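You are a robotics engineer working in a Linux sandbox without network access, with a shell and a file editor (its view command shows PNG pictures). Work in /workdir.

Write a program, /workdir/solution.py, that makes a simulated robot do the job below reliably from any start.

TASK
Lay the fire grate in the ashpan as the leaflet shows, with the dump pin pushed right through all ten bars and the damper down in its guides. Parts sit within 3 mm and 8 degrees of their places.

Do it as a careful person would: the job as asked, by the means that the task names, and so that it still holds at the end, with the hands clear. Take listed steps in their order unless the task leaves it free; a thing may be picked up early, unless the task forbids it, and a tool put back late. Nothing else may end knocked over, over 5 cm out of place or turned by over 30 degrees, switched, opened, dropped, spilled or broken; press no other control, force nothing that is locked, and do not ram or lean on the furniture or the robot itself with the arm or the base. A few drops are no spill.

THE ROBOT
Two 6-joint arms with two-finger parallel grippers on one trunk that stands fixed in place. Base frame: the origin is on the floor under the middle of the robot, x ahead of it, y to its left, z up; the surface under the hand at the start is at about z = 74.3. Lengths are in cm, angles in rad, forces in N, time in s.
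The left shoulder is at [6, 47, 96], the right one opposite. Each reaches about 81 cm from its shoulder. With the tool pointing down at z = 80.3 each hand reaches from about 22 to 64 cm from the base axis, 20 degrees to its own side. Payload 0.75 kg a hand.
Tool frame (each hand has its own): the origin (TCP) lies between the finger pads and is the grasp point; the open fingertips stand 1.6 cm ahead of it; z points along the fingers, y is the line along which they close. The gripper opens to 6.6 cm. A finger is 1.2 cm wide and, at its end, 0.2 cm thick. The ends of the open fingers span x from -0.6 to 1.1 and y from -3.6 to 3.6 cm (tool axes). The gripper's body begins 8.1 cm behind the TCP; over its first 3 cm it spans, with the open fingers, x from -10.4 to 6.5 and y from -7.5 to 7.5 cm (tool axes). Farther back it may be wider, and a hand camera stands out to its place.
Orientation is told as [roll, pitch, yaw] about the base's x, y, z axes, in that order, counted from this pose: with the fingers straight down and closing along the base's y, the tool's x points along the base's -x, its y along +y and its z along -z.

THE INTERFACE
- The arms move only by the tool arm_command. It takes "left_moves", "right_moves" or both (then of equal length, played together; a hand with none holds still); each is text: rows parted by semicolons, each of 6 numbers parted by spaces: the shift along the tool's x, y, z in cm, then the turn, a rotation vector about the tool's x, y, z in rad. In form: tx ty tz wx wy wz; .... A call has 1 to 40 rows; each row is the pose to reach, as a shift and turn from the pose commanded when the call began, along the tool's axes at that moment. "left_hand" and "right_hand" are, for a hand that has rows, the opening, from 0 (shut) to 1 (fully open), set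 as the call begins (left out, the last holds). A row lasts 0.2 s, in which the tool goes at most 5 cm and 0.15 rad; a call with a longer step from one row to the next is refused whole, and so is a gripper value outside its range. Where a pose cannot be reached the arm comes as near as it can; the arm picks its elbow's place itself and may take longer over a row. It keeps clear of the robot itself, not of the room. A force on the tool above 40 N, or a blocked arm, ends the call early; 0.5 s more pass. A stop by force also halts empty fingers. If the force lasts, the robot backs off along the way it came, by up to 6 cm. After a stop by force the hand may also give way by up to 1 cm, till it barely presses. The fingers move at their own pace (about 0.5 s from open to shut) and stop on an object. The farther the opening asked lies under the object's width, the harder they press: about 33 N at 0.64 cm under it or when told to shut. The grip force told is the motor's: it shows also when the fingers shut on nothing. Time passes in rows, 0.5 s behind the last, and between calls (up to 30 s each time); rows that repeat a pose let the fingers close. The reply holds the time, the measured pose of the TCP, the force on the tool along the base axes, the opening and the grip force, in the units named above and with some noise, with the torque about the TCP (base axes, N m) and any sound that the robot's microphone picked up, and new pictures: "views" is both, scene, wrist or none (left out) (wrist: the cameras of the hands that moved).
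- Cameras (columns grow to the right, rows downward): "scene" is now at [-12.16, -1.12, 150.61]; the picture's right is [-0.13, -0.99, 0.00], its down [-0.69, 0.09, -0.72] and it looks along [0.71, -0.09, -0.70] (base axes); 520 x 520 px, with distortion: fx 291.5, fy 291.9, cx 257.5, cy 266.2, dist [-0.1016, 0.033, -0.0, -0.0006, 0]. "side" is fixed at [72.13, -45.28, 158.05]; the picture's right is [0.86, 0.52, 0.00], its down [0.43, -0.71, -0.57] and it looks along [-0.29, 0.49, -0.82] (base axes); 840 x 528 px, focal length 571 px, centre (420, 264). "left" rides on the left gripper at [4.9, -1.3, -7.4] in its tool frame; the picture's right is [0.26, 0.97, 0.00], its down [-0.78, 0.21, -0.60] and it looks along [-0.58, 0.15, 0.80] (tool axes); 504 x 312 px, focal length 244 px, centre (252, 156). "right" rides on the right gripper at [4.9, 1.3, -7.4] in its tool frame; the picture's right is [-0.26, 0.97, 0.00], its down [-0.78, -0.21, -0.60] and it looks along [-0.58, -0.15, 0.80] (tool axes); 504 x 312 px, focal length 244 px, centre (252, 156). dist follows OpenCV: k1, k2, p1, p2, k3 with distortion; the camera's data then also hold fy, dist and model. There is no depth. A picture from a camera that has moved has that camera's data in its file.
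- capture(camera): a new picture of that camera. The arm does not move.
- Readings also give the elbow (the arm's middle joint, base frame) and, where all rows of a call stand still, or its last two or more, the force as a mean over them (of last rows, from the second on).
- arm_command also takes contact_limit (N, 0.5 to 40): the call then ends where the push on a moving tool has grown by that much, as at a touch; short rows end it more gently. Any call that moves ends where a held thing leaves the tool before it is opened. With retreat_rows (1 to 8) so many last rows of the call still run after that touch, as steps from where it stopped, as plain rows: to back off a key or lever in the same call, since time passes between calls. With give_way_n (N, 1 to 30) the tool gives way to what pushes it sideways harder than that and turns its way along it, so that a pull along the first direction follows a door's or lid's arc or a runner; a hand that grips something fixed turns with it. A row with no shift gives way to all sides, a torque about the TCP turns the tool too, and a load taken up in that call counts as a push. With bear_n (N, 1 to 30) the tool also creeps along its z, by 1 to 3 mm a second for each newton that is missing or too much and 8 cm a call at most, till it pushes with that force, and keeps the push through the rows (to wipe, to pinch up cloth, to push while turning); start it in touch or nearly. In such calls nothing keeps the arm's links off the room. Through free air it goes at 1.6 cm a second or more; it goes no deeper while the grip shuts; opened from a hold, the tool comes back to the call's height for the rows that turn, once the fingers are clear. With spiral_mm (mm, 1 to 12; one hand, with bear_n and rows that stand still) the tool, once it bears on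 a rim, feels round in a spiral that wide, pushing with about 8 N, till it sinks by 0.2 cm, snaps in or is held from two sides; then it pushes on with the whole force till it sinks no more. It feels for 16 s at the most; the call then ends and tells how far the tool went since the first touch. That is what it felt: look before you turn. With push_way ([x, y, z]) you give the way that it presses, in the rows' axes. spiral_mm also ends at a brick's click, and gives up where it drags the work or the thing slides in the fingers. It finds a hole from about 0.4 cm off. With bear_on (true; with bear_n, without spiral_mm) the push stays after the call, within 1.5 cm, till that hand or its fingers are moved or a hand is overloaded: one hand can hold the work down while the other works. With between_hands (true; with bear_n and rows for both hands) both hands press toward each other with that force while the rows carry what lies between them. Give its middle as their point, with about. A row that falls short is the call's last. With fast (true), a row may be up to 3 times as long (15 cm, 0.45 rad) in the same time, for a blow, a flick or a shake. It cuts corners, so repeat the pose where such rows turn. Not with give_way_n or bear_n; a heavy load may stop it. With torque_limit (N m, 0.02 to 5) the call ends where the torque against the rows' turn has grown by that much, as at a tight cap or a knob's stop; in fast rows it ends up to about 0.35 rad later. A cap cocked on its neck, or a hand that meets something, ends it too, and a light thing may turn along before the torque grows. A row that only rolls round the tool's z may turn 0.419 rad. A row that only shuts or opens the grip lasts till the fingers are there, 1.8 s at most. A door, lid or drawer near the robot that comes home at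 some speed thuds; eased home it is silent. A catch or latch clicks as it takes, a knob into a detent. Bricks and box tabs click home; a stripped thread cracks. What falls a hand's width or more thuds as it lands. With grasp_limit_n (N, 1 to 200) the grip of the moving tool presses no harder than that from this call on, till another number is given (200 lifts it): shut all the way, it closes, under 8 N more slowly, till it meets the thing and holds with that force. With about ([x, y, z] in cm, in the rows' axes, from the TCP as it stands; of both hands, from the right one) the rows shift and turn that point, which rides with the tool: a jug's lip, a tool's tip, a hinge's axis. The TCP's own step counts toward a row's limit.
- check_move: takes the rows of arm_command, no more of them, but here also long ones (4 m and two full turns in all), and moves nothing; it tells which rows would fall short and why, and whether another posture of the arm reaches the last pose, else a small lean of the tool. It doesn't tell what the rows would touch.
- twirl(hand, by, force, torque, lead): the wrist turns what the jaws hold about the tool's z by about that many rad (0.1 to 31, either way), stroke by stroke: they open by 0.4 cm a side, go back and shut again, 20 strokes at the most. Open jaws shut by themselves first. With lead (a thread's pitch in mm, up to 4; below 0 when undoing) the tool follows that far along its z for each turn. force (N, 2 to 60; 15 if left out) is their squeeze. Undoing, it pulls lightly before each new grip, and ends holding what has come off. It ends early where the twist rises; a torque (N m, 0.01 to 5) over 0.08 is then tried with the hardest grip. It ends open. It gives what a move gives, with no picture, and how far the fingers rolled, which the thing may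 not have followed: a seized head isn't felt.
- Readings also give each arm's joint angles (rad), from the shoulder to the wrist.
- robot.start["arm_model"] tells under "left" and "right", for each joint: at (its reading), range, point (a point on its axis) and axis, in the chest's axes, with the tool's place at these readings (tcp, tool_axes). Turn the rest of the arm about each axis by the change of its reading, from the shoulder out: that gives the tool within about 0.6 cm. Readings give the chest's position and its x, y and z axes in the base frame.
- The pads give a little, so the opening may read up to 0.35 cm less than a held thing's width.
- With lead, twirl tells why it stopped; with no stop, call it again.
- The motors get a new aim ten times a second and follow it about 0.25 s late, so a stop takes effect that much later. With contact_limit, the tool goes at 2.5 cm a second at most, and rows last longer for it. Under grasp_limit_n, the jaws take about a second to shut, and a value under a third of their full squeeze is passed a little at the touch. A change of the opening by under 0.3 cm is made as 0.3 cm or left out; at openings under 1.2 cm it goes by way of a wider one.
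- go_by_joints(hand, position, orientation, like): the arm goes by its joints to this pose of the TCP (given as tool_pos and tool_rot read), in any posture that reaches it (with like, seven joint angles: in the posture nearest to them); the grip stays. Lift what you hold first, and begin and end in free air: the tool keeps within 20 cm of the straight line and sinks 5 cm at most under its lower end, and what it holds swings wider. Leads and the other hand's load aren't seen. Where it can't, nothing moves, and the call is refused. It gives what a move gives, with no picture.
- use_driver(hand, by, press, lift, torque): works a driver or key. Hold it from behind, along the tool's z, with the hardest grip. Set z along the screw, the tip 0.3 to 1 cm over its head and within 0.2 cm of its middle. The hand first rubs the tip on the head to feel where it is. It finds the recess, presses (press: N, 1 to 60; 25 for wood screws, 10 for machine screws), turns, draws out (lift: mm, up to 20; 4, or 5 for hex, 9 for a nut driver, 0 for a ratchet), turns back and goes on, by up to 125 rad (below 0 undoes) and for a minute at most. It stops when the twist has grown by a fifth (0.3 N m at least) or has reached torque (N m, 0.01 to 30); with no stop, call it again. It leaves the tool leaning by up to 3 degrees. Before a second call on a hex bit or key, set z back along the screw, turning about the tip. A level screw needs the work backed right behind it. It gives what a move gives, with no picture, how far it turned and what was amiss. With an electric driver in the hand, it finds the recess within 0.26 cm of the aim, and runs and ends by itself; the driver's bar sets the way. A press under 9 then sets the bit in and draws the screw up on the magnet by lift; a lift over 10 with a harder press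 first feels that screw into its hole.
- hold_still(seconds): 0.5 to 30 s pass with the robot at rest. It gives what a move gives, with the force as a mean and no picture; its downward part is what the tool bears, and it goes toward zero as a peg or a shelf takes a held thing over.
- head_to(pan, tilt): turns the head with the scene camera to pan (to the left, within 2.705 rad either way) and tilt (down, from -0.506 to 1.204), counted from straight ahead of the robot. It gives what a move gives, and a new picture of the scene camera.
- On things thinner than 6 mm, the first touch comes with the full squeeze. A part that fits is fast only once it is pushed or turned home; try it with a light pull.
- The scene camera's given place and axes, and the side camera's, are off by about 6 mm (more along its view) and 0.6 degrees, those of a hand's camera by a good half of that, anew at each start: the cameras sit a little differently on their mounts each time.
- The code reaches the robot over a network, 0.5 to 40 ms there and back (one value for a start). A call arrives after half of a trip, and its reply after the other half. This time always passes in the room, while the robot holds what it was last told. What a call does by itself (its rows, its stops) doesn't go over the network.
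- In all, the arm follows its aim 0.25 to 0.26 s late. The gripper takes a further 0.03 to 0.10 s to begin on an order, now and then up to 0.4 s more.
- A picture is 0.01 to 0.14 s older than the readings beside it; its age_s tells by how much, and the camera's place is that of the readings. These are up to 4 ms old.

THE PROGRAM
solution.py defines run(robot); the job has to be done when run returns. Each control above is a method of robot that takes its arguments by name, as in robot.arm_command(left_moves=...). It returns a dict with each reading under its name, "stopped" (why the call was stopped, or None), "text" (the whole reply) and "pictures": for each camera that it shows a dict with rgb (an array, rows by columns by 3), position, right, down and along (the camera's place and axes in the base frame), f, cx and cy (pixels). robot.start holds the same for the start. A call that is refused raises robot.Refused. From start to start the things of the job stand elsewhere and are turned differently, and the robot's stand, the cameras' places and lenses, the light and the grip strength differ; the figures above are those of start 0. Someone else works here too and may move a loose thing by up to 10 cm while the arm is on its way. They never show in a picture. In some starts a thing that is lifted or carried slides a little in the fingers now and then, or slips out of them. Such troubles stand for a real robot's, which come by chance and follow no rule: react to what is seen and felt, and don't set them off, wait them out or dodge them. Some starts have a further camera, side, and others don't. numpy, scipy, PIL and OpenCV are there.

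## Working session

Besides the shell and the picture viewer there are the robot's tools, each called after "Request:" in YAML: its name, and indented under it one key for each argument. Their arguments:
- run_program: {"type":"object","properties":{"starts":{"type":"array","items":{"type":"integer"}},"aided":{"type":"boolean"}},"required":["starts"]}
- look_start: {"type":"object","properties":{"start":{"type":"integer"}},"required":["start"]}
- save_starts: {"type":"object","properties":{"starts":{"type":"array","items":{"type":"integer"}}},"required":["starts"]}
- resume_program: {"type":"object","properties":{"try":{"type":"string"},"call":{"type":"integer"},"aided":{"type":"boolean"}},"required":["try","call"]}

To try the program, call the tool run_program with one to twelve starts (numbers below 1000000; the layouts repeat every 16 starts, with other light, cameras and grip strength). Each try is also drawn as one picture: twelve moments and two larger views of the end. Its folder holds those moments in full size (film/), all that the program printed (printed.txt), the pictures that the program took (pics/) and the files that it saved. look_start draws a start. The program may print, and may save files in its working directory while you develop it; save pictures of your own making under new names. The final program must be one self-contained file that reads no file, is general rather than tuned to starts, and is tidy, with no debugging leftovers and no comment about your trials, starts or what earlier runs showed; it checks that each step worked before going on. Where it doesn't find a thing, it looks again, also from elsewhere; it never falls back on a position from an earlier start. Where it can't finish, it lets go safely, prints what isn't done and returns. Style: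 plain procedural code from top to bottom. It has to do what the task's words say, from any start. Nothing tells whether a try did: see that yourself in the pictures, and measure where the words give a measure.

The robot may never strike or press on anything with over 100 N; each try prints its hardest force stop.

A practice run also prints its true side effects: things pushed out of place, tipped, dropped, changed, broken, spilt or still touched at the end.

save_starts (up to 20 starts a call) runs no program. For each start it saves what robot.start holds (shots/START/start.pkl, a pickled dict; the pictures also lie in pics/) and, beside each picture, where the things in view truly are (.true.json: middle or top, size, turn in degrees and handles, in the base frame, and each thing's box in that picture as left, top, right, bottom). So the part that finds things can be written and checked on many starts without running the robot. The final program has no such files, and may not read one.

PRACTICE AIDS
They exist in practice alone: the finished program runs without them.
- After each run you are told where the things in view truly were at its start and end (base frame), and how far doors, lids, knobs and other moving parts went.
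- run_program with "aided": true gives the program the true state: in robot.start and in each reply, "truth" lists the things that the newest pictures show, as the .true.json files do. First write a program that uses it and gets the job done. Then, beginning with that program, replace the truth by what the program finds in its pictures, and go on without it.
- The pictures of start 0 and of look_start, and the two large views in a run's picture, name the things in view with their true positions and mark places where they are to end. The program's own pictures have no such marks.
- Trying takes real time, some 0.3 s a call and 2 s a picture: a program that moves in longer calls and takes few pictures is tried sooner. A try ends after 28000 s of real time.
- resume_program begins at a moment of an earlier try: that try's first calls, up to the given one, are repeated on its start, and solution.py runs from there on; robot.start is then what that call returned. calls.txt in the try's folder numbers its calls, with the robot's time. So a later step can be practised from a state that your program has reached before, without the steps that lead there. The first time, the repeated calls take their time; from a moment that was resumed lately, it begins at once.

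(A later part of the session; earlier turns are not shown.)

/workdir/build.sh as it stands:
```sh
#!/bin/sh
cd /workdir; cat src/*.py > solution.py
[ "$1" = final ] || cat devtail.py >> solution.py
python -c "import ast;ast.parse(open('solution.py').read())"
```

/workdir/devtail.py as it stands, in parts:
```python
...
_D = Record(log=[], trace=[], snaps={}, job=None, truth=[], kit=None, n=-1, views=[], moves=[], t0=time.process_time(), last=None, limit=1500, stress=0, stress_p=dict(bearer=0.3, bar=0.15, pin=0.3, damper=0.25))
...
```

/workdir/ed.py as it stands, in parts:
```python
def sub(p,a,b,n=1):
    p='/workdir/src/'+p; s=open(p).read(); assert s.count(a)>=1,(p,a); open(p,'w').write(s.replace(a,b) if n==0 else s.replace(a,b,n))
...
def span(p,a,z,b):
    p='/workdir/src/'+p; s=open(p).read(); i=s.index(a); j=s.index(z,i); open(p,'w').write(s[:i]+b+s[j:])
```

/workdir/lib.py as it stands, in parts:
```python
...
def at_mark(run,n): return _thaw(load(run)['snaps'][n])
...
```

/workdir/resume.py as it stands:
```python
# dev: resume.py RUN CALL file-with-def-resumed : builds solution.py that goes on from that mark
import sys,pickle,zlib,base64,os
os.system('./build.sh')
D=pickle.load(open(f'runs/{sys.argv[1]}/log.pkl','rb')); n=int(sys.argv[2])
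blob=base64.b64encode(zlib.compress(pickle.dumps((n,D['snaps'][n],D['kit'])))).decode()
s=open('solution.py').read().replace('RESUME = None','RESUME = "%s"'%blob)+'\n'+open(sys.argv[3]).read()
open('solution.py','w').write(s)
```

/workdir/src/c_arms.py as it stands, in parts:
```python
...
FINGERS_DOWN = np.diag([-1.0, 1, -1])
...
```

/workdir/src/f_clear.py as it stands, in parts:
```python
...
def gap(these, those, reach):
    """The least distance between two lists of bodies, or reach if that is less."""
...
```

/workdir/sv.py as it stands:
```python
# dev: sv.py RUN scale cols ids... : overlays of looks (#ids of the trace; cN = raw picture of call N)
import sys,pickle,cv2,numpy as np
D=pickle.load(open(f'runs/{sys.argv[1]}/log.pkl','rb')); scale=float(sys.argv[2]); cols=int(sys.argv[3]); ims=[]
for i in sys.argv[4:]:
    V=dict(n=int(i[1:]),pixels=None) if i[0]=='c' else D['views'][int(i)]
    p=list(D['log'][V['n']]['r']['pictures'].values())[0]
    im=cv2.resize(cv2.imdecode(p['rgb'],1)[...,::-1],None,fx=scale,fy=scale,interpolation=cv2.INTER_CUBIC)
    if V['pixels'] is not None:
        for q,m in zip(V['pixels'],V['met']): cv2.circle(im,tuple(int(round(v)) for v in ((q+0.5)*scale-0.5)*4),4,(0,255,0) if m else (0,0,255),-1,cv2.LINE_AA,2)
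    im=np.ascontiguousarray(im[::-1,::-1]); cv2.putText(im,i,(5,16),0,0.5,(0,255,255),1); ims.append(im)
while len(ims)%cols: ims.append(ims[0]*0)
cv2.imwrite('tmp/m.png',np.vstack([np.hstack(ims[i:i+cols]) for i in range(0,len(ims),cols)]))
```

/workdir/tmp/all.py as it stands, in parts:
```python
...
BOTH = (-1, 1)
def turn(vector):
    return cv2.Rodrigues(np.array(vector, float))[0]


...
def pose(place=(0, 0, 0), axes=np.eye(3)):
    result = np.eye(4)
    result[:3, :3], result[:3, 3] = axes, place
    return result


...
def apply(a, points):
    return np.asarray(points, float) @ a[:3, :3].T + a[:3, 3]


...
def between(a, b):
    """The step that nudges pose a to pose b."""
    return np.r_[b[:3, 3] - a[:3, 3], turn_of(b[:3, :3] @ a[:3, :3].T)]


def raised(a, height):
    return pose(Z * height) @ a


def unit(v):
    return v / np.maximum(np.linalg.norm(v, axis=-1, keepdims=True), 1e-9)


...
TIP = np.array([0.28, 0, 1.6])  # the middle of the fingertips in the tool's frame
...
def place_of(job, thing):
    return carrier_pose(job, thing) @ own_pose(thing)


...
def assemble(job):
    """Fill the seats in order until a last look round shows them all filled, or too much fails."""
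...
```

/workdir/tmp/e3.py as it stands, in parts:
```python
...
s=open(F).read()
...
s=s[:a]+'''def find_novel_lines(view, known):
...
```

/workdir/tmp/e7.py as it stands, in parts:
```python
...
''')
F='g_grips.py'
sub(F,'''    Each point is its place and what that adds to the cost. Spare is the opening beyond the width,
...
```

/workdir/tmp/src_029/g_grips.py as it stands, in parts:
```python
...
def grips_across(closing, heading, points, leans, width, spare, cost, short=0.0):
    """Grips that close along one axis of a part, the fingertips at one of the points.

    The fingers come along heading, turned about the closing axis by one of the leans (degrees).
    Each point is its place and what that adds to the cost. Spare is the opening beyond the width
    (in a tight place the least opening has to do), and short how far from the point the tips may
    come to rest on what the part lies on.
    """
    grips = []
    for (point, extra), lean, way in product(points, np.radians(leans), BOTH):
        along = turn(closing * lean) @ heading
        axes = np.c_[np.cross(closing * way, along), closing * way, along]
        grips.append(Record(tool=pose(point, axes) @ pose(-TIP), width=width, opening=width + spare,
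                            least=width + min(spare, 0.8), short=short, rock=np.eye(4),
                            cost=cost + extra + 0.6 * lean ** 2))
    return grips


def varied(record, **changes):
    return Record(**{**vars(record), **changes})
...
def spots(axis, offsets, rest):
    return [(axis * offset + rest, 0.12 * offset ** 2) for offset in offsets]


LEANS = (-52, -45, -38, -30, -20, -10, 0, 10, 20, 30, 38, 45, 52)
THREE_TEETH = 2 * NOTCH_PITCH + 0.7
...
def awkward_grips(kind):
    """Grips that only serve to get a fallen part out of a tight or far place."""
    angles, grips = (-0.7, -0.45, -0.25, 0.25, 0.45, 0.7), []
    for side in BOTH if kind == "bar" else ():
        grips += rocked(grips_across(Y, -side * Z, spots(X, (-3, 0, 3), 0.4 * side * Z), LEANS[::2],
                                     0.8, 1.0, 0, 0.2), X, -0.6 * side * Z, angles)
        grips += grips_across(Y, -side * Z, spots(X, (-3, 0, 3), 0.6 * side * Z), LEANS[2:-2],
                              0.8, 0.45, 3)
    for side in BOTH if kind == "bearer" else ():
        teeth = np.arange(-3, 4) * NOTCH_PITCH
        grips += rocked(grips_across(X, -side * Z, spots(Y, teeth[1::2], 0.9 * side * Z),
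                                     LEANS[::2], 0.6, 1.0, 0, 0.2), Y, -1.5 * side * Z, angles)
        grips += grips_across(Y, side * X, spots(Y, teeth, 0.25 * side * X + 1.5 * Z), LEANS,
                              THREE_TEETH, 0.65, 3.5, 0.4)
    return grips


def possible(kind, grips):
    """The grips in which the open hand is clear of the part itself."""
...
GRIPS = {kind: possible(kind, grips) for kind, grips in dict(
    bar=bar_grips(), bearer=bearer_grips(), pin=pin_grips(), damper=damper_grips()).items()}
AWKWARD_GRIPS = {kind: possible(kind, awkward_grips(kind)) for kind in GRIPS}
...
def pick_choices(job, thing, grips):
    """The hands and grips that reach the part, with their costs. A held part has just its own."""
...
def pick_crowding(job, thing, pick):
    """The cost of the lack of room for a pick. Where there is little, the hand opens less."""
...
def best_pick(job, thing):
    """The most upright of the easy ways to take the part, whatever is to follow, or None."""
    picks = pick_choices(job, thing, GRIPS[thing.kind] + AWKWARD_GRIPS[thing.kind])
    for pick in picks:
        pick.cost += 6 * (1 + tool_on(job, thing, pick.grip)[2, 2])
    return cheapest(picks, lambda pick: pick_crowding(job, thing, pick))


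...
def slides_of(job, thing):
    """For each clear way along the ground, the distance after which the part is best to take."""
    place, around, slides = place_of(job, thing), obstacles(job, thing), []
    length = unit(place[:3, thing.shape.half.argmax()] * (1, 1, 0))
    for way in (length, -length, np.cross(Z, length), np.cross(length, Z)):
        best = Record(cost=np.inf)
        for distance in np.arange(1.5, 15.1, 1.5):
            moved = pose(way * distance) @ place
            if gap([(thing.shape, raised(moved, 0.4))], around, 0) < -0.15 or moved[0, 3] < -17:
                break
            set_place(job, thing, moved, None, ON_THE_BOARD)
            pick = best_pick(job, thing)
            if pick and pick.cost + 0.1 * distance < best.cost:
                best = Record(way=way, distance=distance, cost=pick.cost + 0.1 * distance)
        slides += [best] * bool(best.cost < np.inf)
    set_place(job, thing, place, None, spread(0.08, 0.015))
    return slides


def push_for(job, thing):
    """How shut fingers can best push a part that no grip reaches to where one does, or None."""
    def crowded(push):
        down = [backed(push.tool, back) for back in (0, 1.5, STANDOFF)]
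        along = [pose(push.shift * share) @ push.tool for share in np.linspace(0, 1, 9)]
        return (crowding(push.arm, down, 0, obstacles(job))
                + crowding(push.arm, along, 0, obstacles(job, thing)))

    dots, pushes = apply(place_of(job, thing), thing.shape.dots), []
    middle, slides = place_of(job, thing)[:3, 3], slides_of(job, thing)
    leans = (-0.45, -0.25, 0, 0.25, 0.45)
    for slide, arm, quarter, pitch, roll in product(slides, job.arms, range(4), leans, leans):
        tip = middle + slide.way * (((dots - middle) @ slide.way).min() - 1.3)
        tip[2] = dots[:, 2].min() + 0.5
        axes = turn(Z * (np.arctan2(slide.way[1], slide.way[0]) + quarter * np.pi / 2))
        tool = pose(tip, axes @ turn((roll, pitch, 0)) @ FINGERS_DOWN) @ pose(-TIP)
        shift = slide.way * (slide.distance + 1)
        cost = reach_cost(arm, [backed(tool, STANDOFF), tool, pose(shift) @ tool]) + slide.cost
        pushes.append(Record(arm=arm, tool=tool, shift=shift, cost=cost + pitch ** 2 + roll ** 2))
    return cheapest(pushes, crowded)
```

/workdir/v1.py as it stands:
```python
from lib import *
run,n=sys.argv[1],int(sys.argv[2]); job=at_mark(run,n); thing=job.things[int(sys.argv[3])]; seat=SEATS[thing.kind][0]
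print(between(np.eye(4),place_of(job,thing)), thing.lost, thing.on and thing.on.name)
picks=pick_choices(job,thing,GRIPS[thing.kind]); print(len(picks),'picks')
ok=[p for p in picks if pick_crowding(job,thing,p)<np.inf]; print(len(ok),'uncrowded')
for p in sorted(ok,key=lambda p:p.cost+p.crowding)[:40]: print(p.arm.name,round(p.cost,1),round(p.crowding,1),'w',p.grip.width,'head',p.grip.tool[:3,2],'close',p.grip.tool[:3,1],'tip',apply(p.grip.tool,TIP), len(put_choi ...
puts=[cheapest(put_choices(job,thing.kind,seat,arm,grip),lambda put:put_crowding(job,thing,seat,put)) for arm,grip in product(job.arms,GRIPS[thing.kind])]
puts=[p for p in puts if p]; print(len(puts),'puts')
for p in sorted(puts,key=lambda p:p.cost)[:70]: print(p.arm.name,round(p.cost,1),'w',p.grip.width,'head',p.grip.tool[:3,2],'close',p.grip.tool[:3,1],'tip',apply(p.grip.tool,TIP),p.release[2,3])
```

```bash
cd /workdir; python v1.py 039_start70 102 2 | head -30; python sv.py 039_start70 1.5 2 c86 c89 c94 c100; ls runs/039_start70 runs/039_start70/film; grep -n "MARK\|RESULT\|FIT\|EVENT" runs/039_start70/trace.txt | tail -40
```

```text
[15.467 13.452  0.291  2.17   0.002  2.269] True None
0 picks
0 uncrowded
188 puts
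right 0.6 w 4.02 head [ 0.5    0.    -0.866] close [ 0. -1.  0.] tip [0.   3.32 0.9 ] 0.15
right 0.6 w 4.02 head [-0.5    0.    -0.866] close [0. 1. 0.] tip [ 0.   -3.32  0.9 ] 0.15
right 0.6 w 4.02 head [-0.5    0.    -0.866] close [ 0. -1.  0.] tip [ 0.   -1.66  0.9 ] 0.15
right 0.6 w 4.02 head [ 0.5    0.    -0.866] close [0. 1. 0.] tip [0.   1.66 0.9 ] 0.15
right 0.6 w 4.02 head [-0.5    0.    -0.866] close [0. 1. 0.] tip [ 0.   -1.66  0.9 ] 0.15
right 0.6 w 4.02 head [ 0.5    0.    -0.866] close [ 0. -1.  0.] tip [0.   1.66 0.9 ] 0.15
right 0.6 w 4.02 head [ 0.5    0.    -0.866] close [ 0. -1.  0.] tip [0.  0.  0.9] 0.15
right 0.6 w 4.02 head [-0.5    0.    -0.866] close [0. 1. 0.] tip [0.  0.  0.9] 0.15
right 0.6 w 4.02 head [ 0.5    0.    -0.866] close [0. 1. 0.] tip [0.  0.  0.9] 0.15
right 0.6 w 4.02 head [-0.5    0.    -0.866] close [ 0. -1.  0.] tip [0.  0.  0.9] 0.15
right 0.6 w 4.02 head [ 0.5    0.    -0.866] close [ 0. -1.  0.] tip [ 0.   -1.66  0.9 ] 0.15
right 0.6 w 4.02 head [ 0.5    0.    -0.866] close [0. 1. 0.] tip [ 0.   -1.66  0.9 ] 0.15
right 0.6 w 4.02 head [-0.5    0.    -0.866] close [ 0. -1.  0.] tip [0.   1.66 0.9 ] 0.15
right 0.6 w 4.02 head [-0.5    0.    -0.866] close [0. 1. 0.] tip [0.   1.66 0.9 ] 0.15
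right 0.6 w 4.02 head [ 0.5    0.    -0.866] close [ 0. -1.  0.] tip [ 0.   -3.32  0.9 ] 0.15
right 0.6 w 4.02 head [-0.5    0.    -0.866] close [0. 1. 0.] tip [0.   3.32 0.9 ] 0.15
right 0.6 w 4.02 head [ 0.5    0.    -0.866] close [0. 1. 0.] tip [ 0.   -3.32  0.9 ] 0.15
right 0.6 w 4.02 head [-0.5    0.    -0.866] close [ 0. -1.  0.] tip [0.   3.32 0.9 ] 0.15
right 0.7 w 4.02 head [ 0.342  0.    -0.94 ] close [ 0. -1.  0.] tip [ 0.   -3.32  0.9 ] 0.15
right 0.7 w 4.02 head [-0.342  0.    -0.94 ] close [0. 1. 0.] tip [0.   3.32 0.9 ] 0.15
right 0.7 w 4.02 head [ 0.342  0.    -0.94 ] close [0. 1. 0.] tip [ 0.   -3.32  0.9 ] 0.15
right 0.7 w 4.02 head [-0.342  0.    -0.94 ] close [ 0. -1.  0.] tip [0.   3.32 0.9 ] 0.15
right 0.7 w 4.02 head [ 0.342  0.    -0.94 ] close [0. 1. 0.] tip [ 0.   -1.66  0.9 ] 0.15
right 0.7 w 4.02 head [-0.342  0.    -0.94 ] close [ 0. -1.  0.] tip [0.   1.66 0.9 ] 0.15
right 0.7 w 4.02 head [-0.342  0.    -0.94 ] close [0. 1. 0.] tip [0.   1.66 0.9 ] 0.15
right 0.7 w 4.02 head [ 0.342  0.    -0.94 ] close [ 0. -1.  0.] tip [ 0.   -1.66  0.9 ] 0.15
runs/039_start70:
calls.txt
film
film.png
log.pkl
pics
printed.txt
solution.py
trace.txt

runs/039_start70/film:
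00_0s.png
01_13s.png
02_45s.png
03_67s.png
04_97s.png
05_148s.png
06_179s.png
07_227s.png
08_310s.png
09_395s.png
10_520s.png
11_609s.png
136:102 FIT bearer 2 [86, 89, 91, 94, 98, 100, 102] [15.5 13.5  0.3] 525 1519 -0.11 [15.467 13.452  0.291  2.17   0.002  2.269] 
137:102 RESULT search bearer 2 True
138:102 RESULT take_stock None
139:102 MARK rescue bearer cpu 76
140:102 RESULT rescue bearer False
141:102 MARK take_stock cpu 85
142:102 MARK search bearer 2 cpu 85
151:114 FIT bearer 2 [106, 109, 111, 114] [15.5 13.5  2. ] 307 768 -0.13 [15.463 13.453  0.274 -2.17   0.002 -2.269] 
158:122 FIT bearer 2 [106, 109, 111, 114, 118, 120, 122] [15.5 13.5  0.3] 528 1516 -0.1 [15.472 13.442  0.275  2.176 -0.001  2.266] 
159:122 RESULT search bearer 2 True
160:122 RESULT take_stock None
161:122 MARK rescue bearer cpu 110
162:122 RESULT rescue bearer False
163:122 MARK take_stock cpu 121
164:122 MARK search bearer 2 cpu 121
173:134 FIT bearer 2 [126, 129, 131, 134] [15.5 13.4  2. ] 309 789 -0.12 [15.466 13.451  0.28  -2.167  0.    -2.272] 
180:142 FIT bearer 2 [126, 129, 131, 134, 138, 140, 142] [15.5 13.5  0.3] 527 1522 -0.1 [15.474 13.446  0.276  2.176 -0.     2.265] 
181:142 RESULT search bearer 2 True
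182:142 RESULT take_stock None
183:142 MARK rescue bearer cpu 147
184:142 RESULT rescue bearer False
185:142 MARK take_stock cpu 157
186:142 MARK search bearer 2 cpu 157
195:154 FIT bearer 2 [146, 149, 151, 154] [15.5 13.4  2. ] 278 718 -0.12 [15.468 13.449  0.279 -2.169  0.002 -2.27 ] 
202:162 FIT bearer 2 [146, 149, 151, 154, 158, 160, 162] [15.5 13.4  0.3] 523 1527 -0.1 [15.474 13.442  0.279 -2.179  0.002 -2.262] 
203:162 RESULT search bearer 2 True
204:162 RESULT take_stock None
205:162 MARK rescue bearer cpu 180
206:162 RESULT rescue bearer False
207:162 MARK take_stock cpu 191
208:162 MARK search bearer 2 cpu 191
217:174 FIT bearer 2 [166, 169, 171, 174] [15.5 13.4  2. ] 306 768 -0.13 [15.472 13.455  0.272 -2.17   0.001 -2.27 ] 
224:182 FIT bearer 2 [166, 169, 171, 174, 178, 180, 182] [15.5 13.5  0.3] 541 1575 -0.11 [15.475 13.432  0.287 -0.     1.525 -0.002] 
225:182 RESULT search bearer 2 True
226:182 RESULT take_stock None
227:182 MARK rescue bearer cpu 218
228:182 RESULT rescue bearer False
229:182 MARK wind_up cpu 228
231:184 RESULT wind_up None
232:184 MARK end cpu 228
```

View /workdir/tmp/m.png

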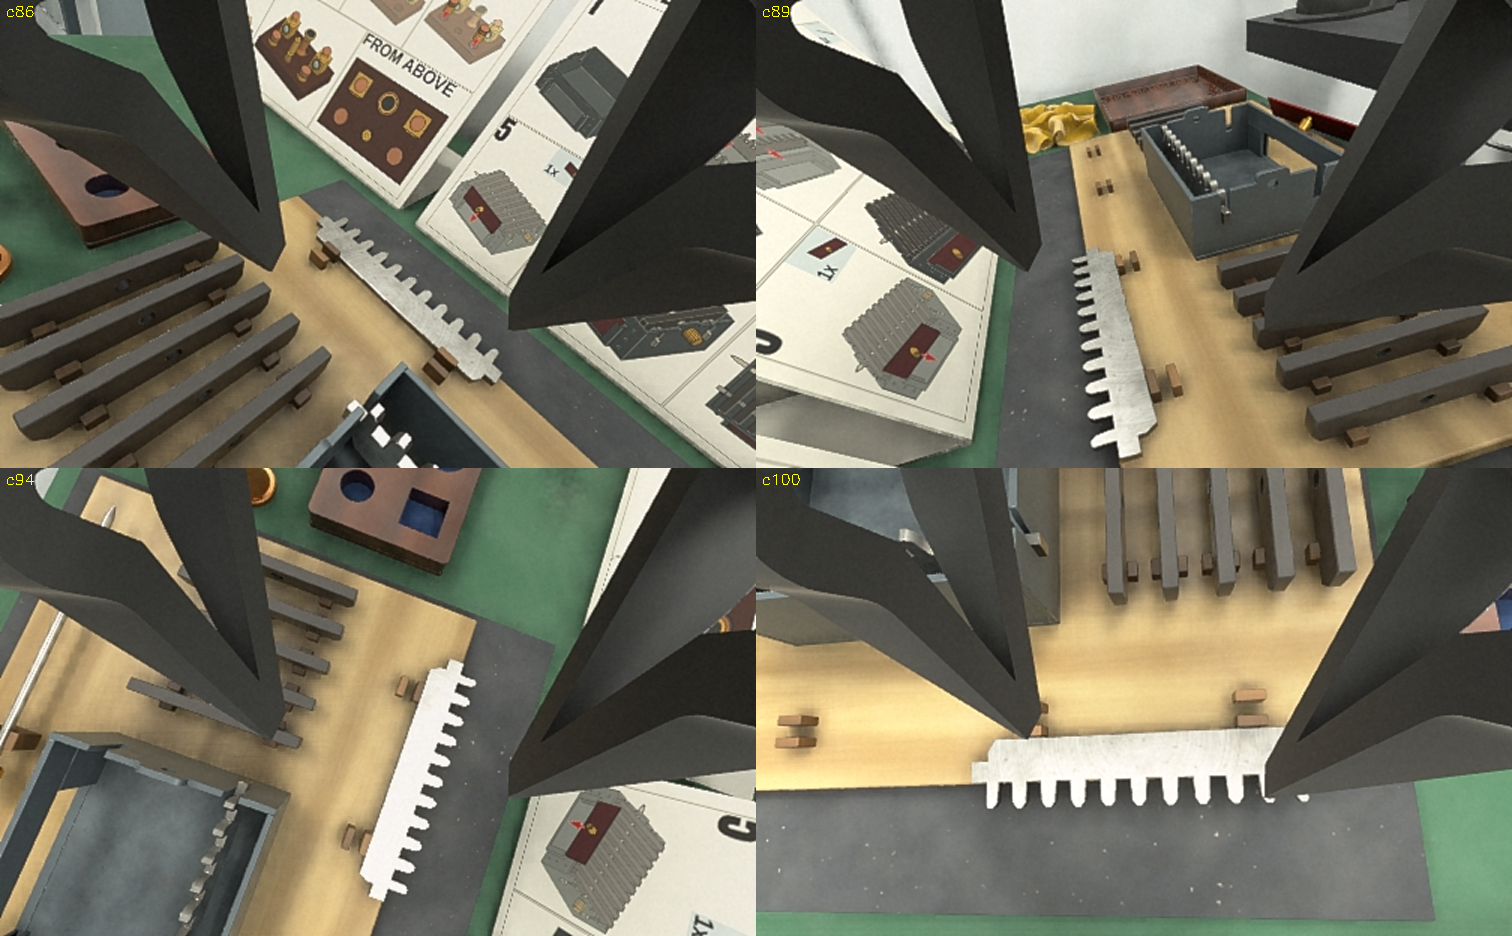

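```bash
cd /workdir; python sv.py 039_start67 1.5 2 c378 c383 c387 c391; grep -n "MARK\|RESULT\|FIT\|EVENT\|push_free" runs/039_start67/trace.txt | sed -n '/rescue/,$p' | head -50; cat runs/039_start67/printed.txt | tail -30
```

```text
464:365 MARK rescue bar cpu 211
465:366 l push_free/travel/go_to 11 tip [ 3.01 26.56  4.27] miss [0.29 0.2  0.32] [ -5   1 -12  -2  11  -3] o 6.6 t 696.2 
466:367 l assemble/rescue/push_free LOOK 367 #170  [-0.01  0.05 -0.01] 12:52/36
467:368 l rescue/push_free/glide 6 tip [ 4.17 27.64  1.8 ] miss [-0.11 -0.17 -0.02] [  4  -4  10  -3 -10  12] o 0.0 t 698.6 
468:369 l assemble/rescue/push_free LOOK 369 #171  [-0.   -0.01 -0.01] 12:50/40
469:370 l rescue/push_free/glide 4 tip [ 4.55 28.03  0.02] miss [ 0.01 -0.07 -0.12] [ 1  6 -8  1  5  1] o 0.0 t 700.6 
470:371 l assemble/rescue/push_free LOOK 371 #172  [-0.02  0.02 -0.01] 12:50/50
471:372 l rescue/push_free/glide 3 tip [ 4.71 28.22 -1.16] miss [ 0.1  -0.03  0.12] [-1 -3  1  0 -4  2] o 0.0 t 702.4 
472:373 l rescue/push_free/glide 12 tip [ 0.32 28.15 -0.63] miss [-0.34  0.12 -0.4 ] [ 1  8  0  5  8 -5] o 0.0 t 705.7 
473:374 l rescue/push_free/glide 13 tip [-4.74 28.32 -0.87] miss [-0.12  0.03 -0.16] [ 2  3  2 -3  0  7] o 0.0 t 709.3 
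474:375 l rescue/push_free/glide 13 tip [-9.69 28.3  -0.94] miss [ 0.    0.13 -0.1 ] [-3  4 -4  5  6 -6] o 0.0 t 712.9 
475:376 l rescue/push_free/glide 12 tip [-10.86  26.92   4.53] miss [ 0.14 -0.04  0.16] [-1 -5  3 -6 -8  2] o 0.0 t 716.2 
476:376 RESULT rescue bar True
477:376 MARK take_stock cpu 226
478:376 MARK search bar 12 cpu 226
487:385 FIT bar 12 [378, 381, 383, 385] [-16.2  28.6   2. ] 29 295 0.02 [-8.826 29.9   -0.924  0.154 -2.247 -2.055] 
488:385 FIT bar 12 [378, 381, 383, 385] [-8.8 29.9 -0.9] 29 295 0.02 [-8.825 29.899 -0.925 -1.657 -0.114  0.105] 
497:393 FIT bar 12 [387, 389, 391, 393] [-12.  22.   1.] 61 412 0.07 [-8.845 29.949 -0.897  0.152 -2.166 -2.122] 
498:393 FIT bar 12 [387, 389, 391, 393] [-8.8 29.9 -0.9] 61 412 0.07 [-8.845 29.95  -0.896 -1.588 -0.111  0.117] 
499:393 RESULT search bar 12 True
500:393 RESULT take_stock None
501:393 MARK rescue bar cpu 264
502:393 RESULT rescue bar False
503:393 MARK take_stock cpu 265
504:393 MARK search bar 12 cpu 265
513:402 FIT bar 12 [395, 398, 400, 402] [-8.8 29.9  2. ] 35 352 0.05 [-8.824 29.922 -0.899  0.161 -2.23  -2.068] 
514:402 FIT bar 12 [395, 398, 400, 402] [-8.8 29.9 -0.9] 35 353 0.05 [-8.824 29.922 -0.898  0.161 -2.23  -2.068] 
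523:410 FIT bar 12 [404, 406, 408, 410] [-12.  22.   1.] 53 407 0.08 [-8.847 29.951 -0.897  0.148 -2.162 -2.126] 
524:410 FIT bar 12 [404, 406, 408, 410] [-8.8 30.  -0.9] 52 411 0.08 [-8.844 29.951 -0.897  0.151 -2.165 -2.123] 
525:410 RESULT search bar 12 True
526:410 RESULT take_stock None
527:410 MARK rescue bar cpu 301
528:410 RESULT rescue bar False
529:410 MARK take_stock cpu 302
530:410 MARK search bar 12 cpu 302
539:419 FIT bar 12 [412, 415, 417, 419] [-8.8 30.   2. ] 35 347 0.05 [-8.829 29.911 -0.91   0.157 -2.228 -2.07 ] 
540:419 FIT bar 12 [412, 415, 417, 419] [-8.8 29.9 -0.9] 34 347 0.05 [-8.829 29.911 -0.911  0.157 -2.228 -2.07 ] 
549:427 FIT bar 12 [421, 423, 425, 427] [-12.  22.   1.] 48 405 0.08 [-8.837 29.948 -0.897  0.151 -2.169 -2.117] 
550:427 FIT bar 12 [421, 423, 425, 427] [-8.8 29.9 -0.9] 48 404 0.09 [-8.834 29.95  -0.893  0.153 -2.171 -2.116] 
559:436 FIT bar 12 [429, 431, 433, 436] [ 9. 22.  1.] 45 128 0.1 [-8.855 29.881 -0.852 -1.611 -0.1    0.133] 
560:436 FIT bar 12 [429, 431, 433, 436] [-8.9 29.9 -0.9] 45 128 0.1 [-8.855 29.879 -0.849  0.135 -2.181 -2.088] 
569:446 FIT bar 12 [438, 441, 443, 446] [-12.   0.   1.] 57 296 -0.39 [-19.803   0.053  -1.791   0.679   0.685   1.458] 
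574:451 FIT bar 12 [438, 441, 443, 446, 449, 451] [-19.8   0.1  -1.8] 51 511 -0.36 [-19.81    0.515  -1.836  -0.676   0.674  -1.467] 
583:462 FIT bar 12 [454, 457, 459, 462] [9. 0. 1.] None
592:472 FIT bar 12 [465, 468, 470, 472] [-12. -22.   1.] 59 400 0.46 [  1.548 -29.851   0.269   3.031  -0.006  -0.018] 
599:478 FIT bar 12 [465, 468, 470, 472, 474, 476, 478] [  1.5 -29.9   0.3] 85 804 0.46 [  1.54  -29.837   0.245   3.055  -0.009  -0.014] 
608:488 FIT bar 12 [480, 483, 485, 488] [  9. -22.   1.] 67 425 0.26 [  2.248 -29.946   0.031   0.      3.133  -0.161] 
615:496 FIT bar 12 [480, 483, 485, 488, 491, 494, 496] [  2.2 -29.9   0. ] 46 700 0.24 [  8.288 -36.251   0.02    2.182  -2.185  -0.064] 
616:496 RESULT search bar 12 False
617:496 RESULT take_stock None
26 36 search bar 12 True [-2.68 28.3  -0.54 -1.92 -0.02 -0.05] 
36 53 search damper 14 True [-13.91  -9.92   2.2    0.29  -0.07   2.59] 
331 340 search bar 12 True [-2.69 28.3  -0.6  -1.94 -0.01 -0.03] 
365 376 rescue bar True
376 393 search bar 12 True [-8.85 29.95 -0.9  -1.59 -0.11  0.12] 
393 393 rescue bar False
393 410 search bar 12 True [-8.84 29.95 -0.9   0.15 -2.17 -2.12] 
410 410 rescue bar False
410 496 search bar 12 False
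496 496 rescue bar False
496 587 search bar 12 False
587 587 rescue bar False
587 604 search bar 12 True [-8.84 29.95 -0.9   0.15 -2.18 -2.11] 
604 604 rescue bar False
Not done, still to be put in: bar x 1, pin x 1, damper x 1
calls 606 cpu 601 t 1572.7
```

View /workdir/tmp/m.png

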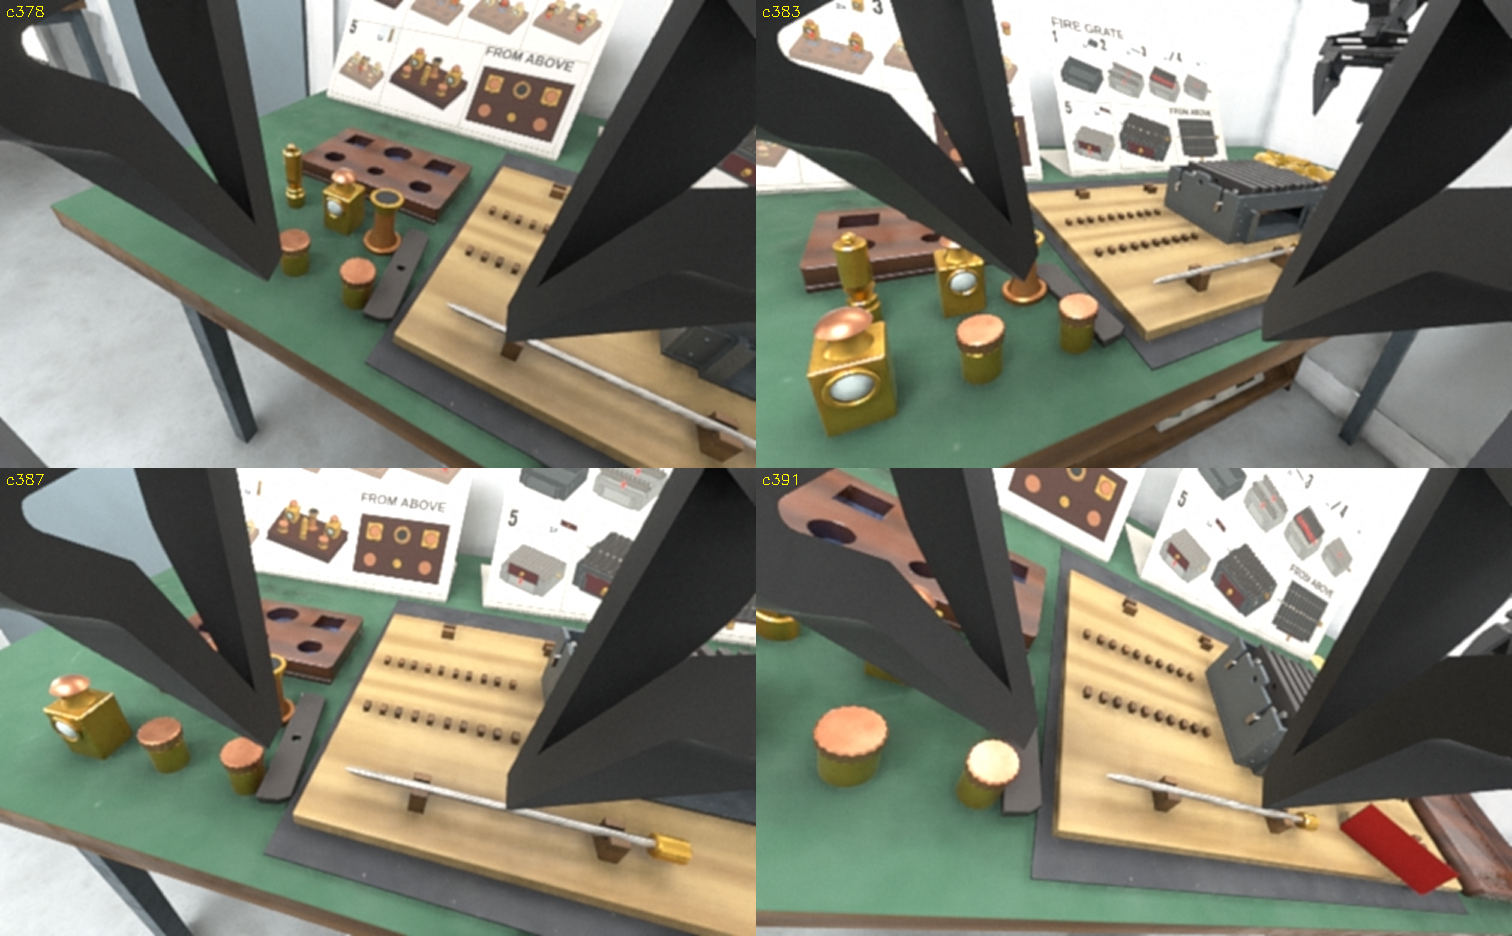

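```bash
cd /workdir; cp -r src tmp/src_039; cat > tmp/e1.py <<'E'
import sys; sys.path.insert(0,'/workdir')
from ed import *
sub('g_grips.py','''        grips += grips_across(Y, side * X, spots(Y, teeth, 0.25 * side * X + 1.5 * Z), LEANS,
                              THREE_TEETH, 0.65, 3.5, 0.4)
''','''        grips += grips_across(Y, side * X, spots(Y, teeth, 0.25 * side * X + 1.5 * Z), LEANS,
                              THREE_TEETH, 0.65, 3.5, 0.4)
        for height in (1.7, 1.9, 2.1):
            grips += grips_across(Y, side * X, spots(Y, teeth, height * Z), -side * np.array(LEANS[8:]),
                                  THREE_TEETH, 0.65, 2 * height + 0.5, 0.3)
''')
E
python tmp/e1.py; cat > v2.py <<'E'
from lib import *
job=at_mark('039_start70',102); thing=job.things[2]; thing.lost=False
print(len(AWKWARD_GRIPS['bearer']))
for g in AWKWARD_GRIPS['bearer']:
    t=apply(g.tool,TIP)
    if g.width>4 and abs(t[1])<0.1 and g.tool[0,2]>0: print(t,g.tool[:3,2],g.tool[:3,1],round(np.degrees(np.arcsin(g.tool[2,2]))))
picks=pick_choices(job,thing,GRIPS['bearer']+AWKWARD_GRIPS['bearer']); print(len(picks))
for p in sorted(picks,key=lambda p:p.cost)[:20]: print(p.arm.name,round(p.cost,1),round(pick_crowding(job,thing,p),1),'w',p.grip.width,'head',p.grip.tool[:3,2],'close',p.grip.tool[:3,1],'tip',apply(p.grip.tool,TIP))
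E
python v2.py
```

```text
856
[0.25 0.   1.5 ] [0.985 0.    0.174] [ 0. -1.  0.] 10
[0.25 0.   1.5 ] [0.985 0.    0.174] [0. 1. 0.] 10
[0.25 0.   1.5 ] [1. 0. 0.] [ 0. -1.  0.] 0
[0.25 0.   1.5 ] [1. 0. 0.] [0. 1. 0.] 0
[0.25 0.   1.5 ] [ 0.985  0.    -0.174] [ 0. -1.  0.] -10
[0.25 0.   1.5 ] [ 0.985  0.    -0.174] [0. 1. 0.] -10
[0.25 0.   1.5 ] [ 0.94   0.    -0.342] [ 0. -1.  0.] -20
[0.25 0.   1.5 ] [ 0.94   0.    -0.342] [0. 1. 0.] -20
[0.25 0.   1.5 ] [ 0.866  0.    -0.5  ] [ 0. -1.  0.] -30
[0.25 0.   1.5 ] [ 0.866  0.    -0.5  ] [0. 1. 0.] -30
[0.25 0.   1.5 ] [ 0.788  0.    -0.616] [ 0. -1.  0.] -38
[0.25 0.   1.5 ] [ 0.788  0.    -0.616] [0. 1. 0.] -38
[0.25 0.   1.5 ] [ 0.707  0.    -0.707] [ 0. -1.  0.] -45
[0.25 0.   1.5 ] [ 0.707  0.    -0.707] [0. 1. 0.] -45
[0.25 0.   1.5 ] [ 0.616  0.    -0.788] [ 0. -1.  0.] -52
[0.25 0.   1.5 ] [ 0.616  0.    -0.788] [0. 1. 0.] -52
[0.  0.  1.7] [0.94  0.    0.342] [ 0. -1.  0.] 20
[0.  0.  1.7] [0.94  0.    0.342] [0. 1. 0.] 20
[0.  0.  1.7] [0.866 0.    0.5  ] [0. 1. 0.] 30
[0.  0.  1.9] [0.94  0.    0.342] [ 0. -1.  0.] 20
[0.  0.  1.9] [0.94  0.    0.342] [0. 1. 0.] 20
[0.  0.  1.9] [0.866 0.    0.5  ] [0. 1. 0.] 30
[0.  0.  2.1] [0.94  0.    0.342] [ 0. -1.  0.] 20
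[0.  0.  2.1] [0.94  0.    0.342] [0. 1. 0.] 20
[0.  0.  2.1] [0.866 0.    0.5  ] [ 0. -1.  0.] 30
[0.  0.  2.1] [0.866 0.    0.5  ] [0. 1. 0.] 30
24
left 4.8 inf w 0.6 head [0. 0. 1.] close [1. 0. 0.] tip [ 0.   0.  -0.9]
left 5.5 inf w 0.6 head [0.    0.616 0.788] close [-1.  0.  0.] tip [ 0.   0.  -0.9]
left 5.7 inf w 0.6 head [0.    0.342 0.94 ] close [1. 0. 0.] tip [ 0.   0.  -0.9]
left 6.2 inf w 0.6 head [0. 0. 1.] close [1. 0. 0.] tip [ 0.   -3.32 -0.9 ]
left 6.4 inf w 0.6 head [0. 0. 1.] close [1. 0. 0.] tip [ 0.    3.32 -0.9 ]
left 6.5 0.0 w 4.02 head [-0.866  0.     0.5  ] close [ 0. -1.  0.] tip [ 0.   -3.32  1.7 ]
left 6.6 0.0 w 4.02 head [-0.866  0.     0.5  ] close [ 0. -1.  0.] tip [ 0.   -1.66  1.7 ]
left 6.7 inf w 0.6 head [0.    0.616 0.788] close [-1.  0.  0.] tip [ 0.   -3.32 -0.9 ]
left 6.9 inf w 0.6 head [0.    0.342 0.94 ] close [1. 0. 0.] tip [ 0.    3.32 -0.9 ]
left 7.0 0.0 w 4.02 head [-0.866  0.     0.5  ] close [ 0. -1.  0.] tip [ 0.   -3.32  1.9 ]
left 7.0 inf w 0.6 head [0.    0.616 0.788] close [1. 0. 0.] tip [ 0.   -3.32 -0.9 ]
left 7.1 inf w 0.6 head [0.    0.616 0.788] close [-1.  0.  0.] tip [ 0.    3.32 -0.9 ]
left 7.1 0.0 w 4.02 head [-0.866  0.     0.5  ] close [0. 1. 0.] tip [ 0.   -1.66  2.1 ]
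left 7.2 0.0 w 4.02 head [-0.866  0.     0.5  ] close [0. 1. 0.] tip [ 0.   -3.32  2.1 ]
left 7.3 0.0 w 4.02 head [-0.866  0.     0.5  ] close [ 0. -1.  0.] tip [ 0.   -1.66  1.9 ]
left 7.5 0.0 w 4.02 head [-0.866  0.     0.5  ] close [ 0. -1.  0.] tip [ 0.   -4.98  1.7 ]
left 7.5 0.0 w 4.02 head [-0.866  0.     0.5  ] close [ 0. -1.  0.] tip [ 0.   -3.32  2.1 ]
left 7.7 inf w 0.6 head [0.    0.342 0.94 ] close [-1.  0.  0.] tip [ 0.    3.32 -0.9 ]
left 8.0 0.0 w 4.02 head [-0.866  0.     0.5  ] close [ 0. -1.  0.] tip [ 0.   -4.98  1.9 ]
left 8.3 0.0 w 4.02 head [-0.866  0.     0.5  ] close [0. 1. 0.] tip [ 0.   -4.98  2.1 ]
```

```bash
cd /workdir; cat > tmp/e1.py <<'E'
import sys; sys.path.insert(0,'/workdir')
from ed import *
span('g_grips.py','''        grips += grips_across(Y, side * X, spots(Y, teeth, 0.25 * side * X + 1.5 * Z), LEANS,''','''    return grips


def possible''','''        over_the_back = -side * np.array([20, 30, 38])
        for point, leans in ((0.25 * side * X + 1.5 * Z, LEANS), (1.7 * Z, over_the_back),
                             (2.05 * Z, over_the_back)):
            grips += grips_across(Y, side * X, spots(Y, teeth, point), leans, THREE_TEETH, 0.65,
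                                  2 * point[2] + 0.5, 0.35)
''')
sub('g_grips.py','''    length = unit(place[:3, thing.shape.half.argmax()] * (1, 1, 0))
''','''    length = unit(place[:3, thing.shape.half.argmax()] * (1, 1, 0))
    least = gap([(thing.shape, raised(place, 0.4))], around, 0) - 0.15
''')
sub('g_grips.py','''around, 0) < -0.15 or moved[0, 3] < -17''','''around, 0) < least or moved[0, 3] < -17''')
span('g_grips.py','''    middle, slides = place_of(job, thing)[:3, 3], slides_of(job, thing)''','''        shift = slide.way * (slide.distance + 1)''','''    leans = (-0.45, -0.25, 0, 0.25, 0.45)
    for slide, arm, way, pitch, roll in product(slides_of(job, thing), job.arms, BOTH, leans, leans):
        rear = dots[dots @ slide.way < (dots @ slide.way).min() + 0.15]
        tip = (rear.min(0) + rear.max(0)) / 2 - 1.3 * slide.way
        tip[2] = dots[:, 2].min() + 0.5
        axes = turn(Z * (np.arctan2(slide.way[1], slide.way[0]) + way * np.pi / 2))
        tool = pose(tip, axes @ turn((roll, pitch, 0)) @ FINGERS_DOWN) @ pose(-TIP)
''')
sub('g_grips.py','''    """How shut fingers can best push a part that no grip reaches to where one does, or None."""''','''    """How shut fingers can best push a part that no grip reaches to where one does, or None.
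    A finger's broad back meets the middle of the part's rear face, so that it doesn't veer."""''')
E
python tmp/e1.py; cat > v2.py <<'E'
from lib import *
job=at_mark('039_start70',102); thing=job.things[2]; thing.lost=False
p=best_pick(job,thing); print(p.arm.name,p.cost,apply(p.grip.tool,TIP),p.grip.tool[:3,2])
for n in (365,393):
    job=at_mark('039_start67',n); thing=job.things[12]; thing.lost=False
    print(between(np.eye(4),place_of(job,thing)))
    print([(s.way,s.distance,s.cost) for s in slides_of(job,thing)])
    p=push_for(job,thing)
    if p: print(p.arm.name,p.cost,apply(p.tool,TIP),p.tool[:3,:3],p.shift)
E
python v2.py
```

```text
left 7.400486913596071 [ 0.   -3.32  1.7 ] [-0.866  0.     0.5  ]
[-2.705 28.325 -0.571 -1.934  0.003 -0.03 ]
[(array([-1.   ,  0.017, -0.   ]), np.float64(13.5), np.float64(6.306846751126304))]
left 9.275352791911832 [ 4.803 28.612 -1.039] [[-0.016 -1.     0.004]
 [-0.969  0.017  0.247]
 [-0.247  0.    -0.969]] [-14.498   0.24   -0.   ]
[-8.845 29.95  -0.896 -1.588 -0.111  0.117]
[(array([-0.989, -0.145,  0.   ]), np.float64(7.5), np.float64(3.3478298602326912))]
```

```bash
cd /workdir; cat > tmp/r1.py <<'E'
def resumed(job):
    _D.limit = _D.n + 110
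    assemble(job)
E
python resume.py 039_start67 365 tmp/r1.py
```

```text
(no output)
```

Request:
resume_program:
  try: "039_start67"
  call: 366

```text
start 67: the program ran to its end; ended at 931 s after 110 calls; force stops 0; side effects: grate pin is still touched; picture: runs/040_start67/film.png
truly, at the start (base frame, cm): notched bearer middle [63.5, 8.5, 77.4], turned -90.0 degrees; notched bearer middle [63.5, -18.5, 77.4], turned -90.0 degrees; fire bar middle [51.0, 7.8, 76.7], turned -90.0 degrees; fire bar middle [51.0, 10.7, 76.7], turned -90.0 degrees; fire bar middle [51.0, 13.6, 76.7], turned -90.0 degrees; fire bar middle [51.0, 16.5, 76.7], turned -90.0 degrees; fire bar middle [48.3, 23.4, 74.6], turned 90.0 degrees; fire bar middle [51.0, -17.8, 76.7], turned -90.0 degrees; fire bar middle [51.0, -20.7, 76.7], turned -90.0 degrees; fire bar middle [51.0, -23.6, 76.7], turned -90.0 degrees; fire bar middle [51.0, -26.5, 76.7], turned -90.0 degrees; fire bar middle [51.0, -29.4, 76.7], turned -90.0 degrees; damper middle [38.0, -15.4, 77.4], turned 59.0 degrees; dump pin middle [38.4, 8.5, 77.2], turned 0.0 degrees; grease cup middle [37.5, 26.5, 75.8], turned -90.0 degrees; safety valve middle [45.5, 26.5, 76.9], turned -90.0 degrees
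truly, at the end (base frame, cm): notched bearer middle [47.0, -5.1, 79.6], turned -90.0 degrees; notched bearer middle [55.0, -5.0, 79.6], turned -90.0 degrees; fire bar middle [50.9, -4.2, 81.3], turned -90.0 degrees; fire bar middle [50.9, -2.6, 81.3], turned -90.0 degrees; fire bar middle [50.9, -0.9, 81.3], turned -90.0 degrees; fire bar middle [51.1, 0.8, 81.3], turned -90.0 degrees; fire bar middle [50.9, 2.4, 81.3], turned 90.0 degrees; fire bar middle [51.1, -5.9, 81.3], turned -90.0 degrees; fire bar middle [50.9, -7.5, 81.3], turned -90.0 degrees; fire bar middle [50.9, -9.2, 81.3], turned -90.0 degrees; fire bar middle [51.1, -10.9, 81.3], turned -90.0 degrees; fire bar middle [51.0, -12.5, 81.3], turned -90.0 degrees; damper middle [38.0, -15.4, 77.4], turned 59.0 degrees; dump pin middle [51.1, -20.0, 81.2], turned 175.0 degrees; wooden tray middle [47.0, -47.0, 75.4], turned -90.0 degrees; ashpan middle [50.6, -5.0, 79.0], turned -90.0 degrees
365 376 rescue bar True
376 391 search bar 12 True [-16.16  28.65  -0.86   0.21  -2.19  -2.01] 
399 416 hand_over bar 12 True
Traceback (most recent call last):
  File "solution.py", line 2464, in run
    kit = _D.kit; w = _wrap(robot); _D.kit = kit; _D.job = _thaw(state, w); _D.last = robot.start; resumed(_D.job)
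                                                                                                   ~~~~~~~^^^^^^^^
  File "solution.py", line 2476, in resumed
    assemble(job)
    ~~~~~~~~^^^^^
  File "solution.py", line 2312, in assemble
    elif not lay(job, thing, seat, plan):
             ~~~^^^^^^^^^^^^^^^^^^^^^^^^
  File "solution.py", line 2441, in _g
    r = f(job, *a, **k)
  File "solution.py", line 2269, in lay
    return put_in(job, thing, seat, plan.put.release) and seat_of(job, thing) is not None
           ~~~~~~^^^^^^^^^^^^^^^^^^^^^^^^^^^^^^^^^^^^
  File "solution.py", line 2100, in push_pin
    while not home and watched():
                       ~~~~~~~^^
  File "solution.py", line 2084, in watched
    absorb(job, [snap(job, eye) for eye in eyes])
                 ~~~~^^^^^^^^^^
  File "solution.py", line 2420, in _snap
    v = _sn(job, arm, *a); v.n = _D.n; return v
  File "solution.py", line 780, in snap
    view = view_of(job.robot.capture(camera=arm.name)["pictures"][arm.name])
                   ~~~~~~~~~~~~~~~~~^^^^^^^^^^^^^^^^^
  File "solution.py", line 2386, in call
    if _D.n > _D.limit: raise SystemExit
                        ^^^^^^^^^^^^^^^^
SystemExit

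calls 476 cpu 79 t 931.0
```

```bash
cd /workdir; cat > tmp/r1.py <<'E'
def resumed(job):
    _D.limit = _D.n + 130
    assemble(job)
E
python resume.py 039_start70 102 tmp/r1.py
```

```text
(no output)
```

Request:
resume_program:
  try: "039_start70"
  call: 103

```text
start 70: the program ran to its end; ended at 524 s after 130 calls; force stops 0; side effects: grate bar6 is still touched; picture: runs/041_start70/film.png
truly, at the start (base frame, cm): notched bearer middle [58.5, 8.5, 77.4], turned -90.0 degrees; notched bearer middle [58.5, -18.5, 77.4], turned -90.0 degrees; fire bar middle [46.0, 7.8, 76.7], turned -90.0 degrees; fire bar middle [46.0, 10.7, 76.7], turned -90.0 degrees; fire bar middle [46.0, 13.6, 76.7], turned -90.0 degrees; fire bar middle [46.0, 16.5, 76.7], turned -90.0 degrees; fire bar middle [46.0, 19.4, 76.7], turned -90.0 degrees; fire bar middle [46.0, -17.8, 76.7], turned -90.0 degrees; fire bar middle [46.0, -20.7, 76.7], turned -90.0 degrees; fire bar middle [46.0, -23.6, 76.7], turned -90.0 degrees; fire bar middle [46.0, -26.5, 76.7], turned -90.0 degrees; fire bar middle [46.0, -29.4, 76.7], turned -90.0 degrees; damper middle [30.6, -15.3, 76.2], turned 120.0 degrees; dump pin middle [33.4, 8.5, 77.2], turned 0.0 degrees; grease cup middle [32.5, 26.5, 75.8], turned -90.0 degrees; safety valve middle [40.5, 26.5, 76.9], turned -90.0 degrees
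truly, at the end (base frame, cm): notched bearer middle [42.0, -5.0, 79.6], turned -90.0 degrees; notched bearer middle [50.1, -5.0, 79.6], turned -90.0 degrees; fire bar middle [46.0, 7.8, 76.7], turned -90.0 degrees; fire bar middle [46.0, 10.7, 76.7], turned -90.0 degrees; fire bar middle [46.0, 13.6, 76.7], turned -90.0 degrees; fire bar middle [46.0, 16.5, 76.7], turned -90.0 degrees; fire bar middle [46.0, 19.4, 76.7], turned -90.0 degrees; fire bar middle [45.9, -5.8, 81.3], turned -90.0 degrees; fire bar middle [46.0, -7.5, 81.8], turned -90.0 degrees; fire bar middle [46.0, -23.6, 76.7], turned -90.0 degrees; fire bar middle [46.0, -26.5, 76.7], turned -90.0 degrees; fire bar middle [46.0, -29.4, 76.7], turned -90.0 degrees; damper middle [30.6, -15.3, 76.2], turned 120.0 degrees; dump pin middle [33.4, 8.5, 77.2], turned 0.0 degrees; ashpan middle [45.7, -5.0, 79.0], turned -90.0 degrees; grate kit board middle [46.0, -5.0, 75.9], turned -90.0 degrees
102 122 search bearer 2 True [15.47 13.44  0.28  2.18  0.    2.26] 
129 131 lift bearer 2 False
122 131 rescue bearer False
132 145 search bearer 2 True [15.8  13.43  9.38  0.01  0.86  0.01] 
145 165 hand_over bearer 2 True
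Traceback (most recent call last):
  File "solution.py", line 2464, in run
    kit = _D.kit; w = _wrap(robot); _D.kit = kit; _D.job = _thaw(state, w); _D.last = robot.start; resumed(_D.job)
                                                                                                   ~~~~~~~^^^^^^^^
  File "solution.py", line 2476, in resumed
    assemble(job)
    ~~~~~~~~^^^^^
  File "solution.py", line 2312, in assemble
    elif not lay(job, thing, seat, plan):
             ~~~^^^^^^^^^^^^^^^^^^^^^^^^
  File "solution.py", line 2441, in _g
    r = f(job, *a, **k)
  File "solution.py", line 2269, in lay
    return put_in(job, thing, seat, plan.put.release) and seat_of(job, thing) is not None
           ~~~~~~^^^^^^^^^^^^^^^^^^^^^^^^^^^^^^^^^^^^
  File "solution.py", line 2001, in lower_in
    if not holding(job, eyes, thing):
           ~~~~~~~^^^^^^^^^^^^^^^^^^
  File "solution.py", line 1790, in holding
    return gripping(thing.on) and not thing.on.halted and spot(job, eyes, thing, SLIPPED)
                                                          ~~~~^^^^^^^^^^^^^^^^^^^^^^^^^^^
  File "solution.py", line 1773, in spot
    views, errors, covariance = [snap(job, arm) for arm in eyes], job.errors.copy(), job.covariance
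                                 ~~~~^^^^^^^^^^
  File "solution.py", line 2420, in _snap
    v = _sn(job, arm, *a); v.n = _D.n; return v
  File "solution.py", line 780, in snap
    view = view_of(job.robot.capture(camera=arm.name)["pictures"][arm.name])
                   ~~~~~~~~~~~~~~~~~^^^^^^^^^^^^^^^^^
  File "solution.py", line 2386, in call
    if _D.n > _D.limit: raise SystemExit
                        ^^^^^^^^^^^^^^^^
SystemExit

calls 233 cpu 74 t None
```

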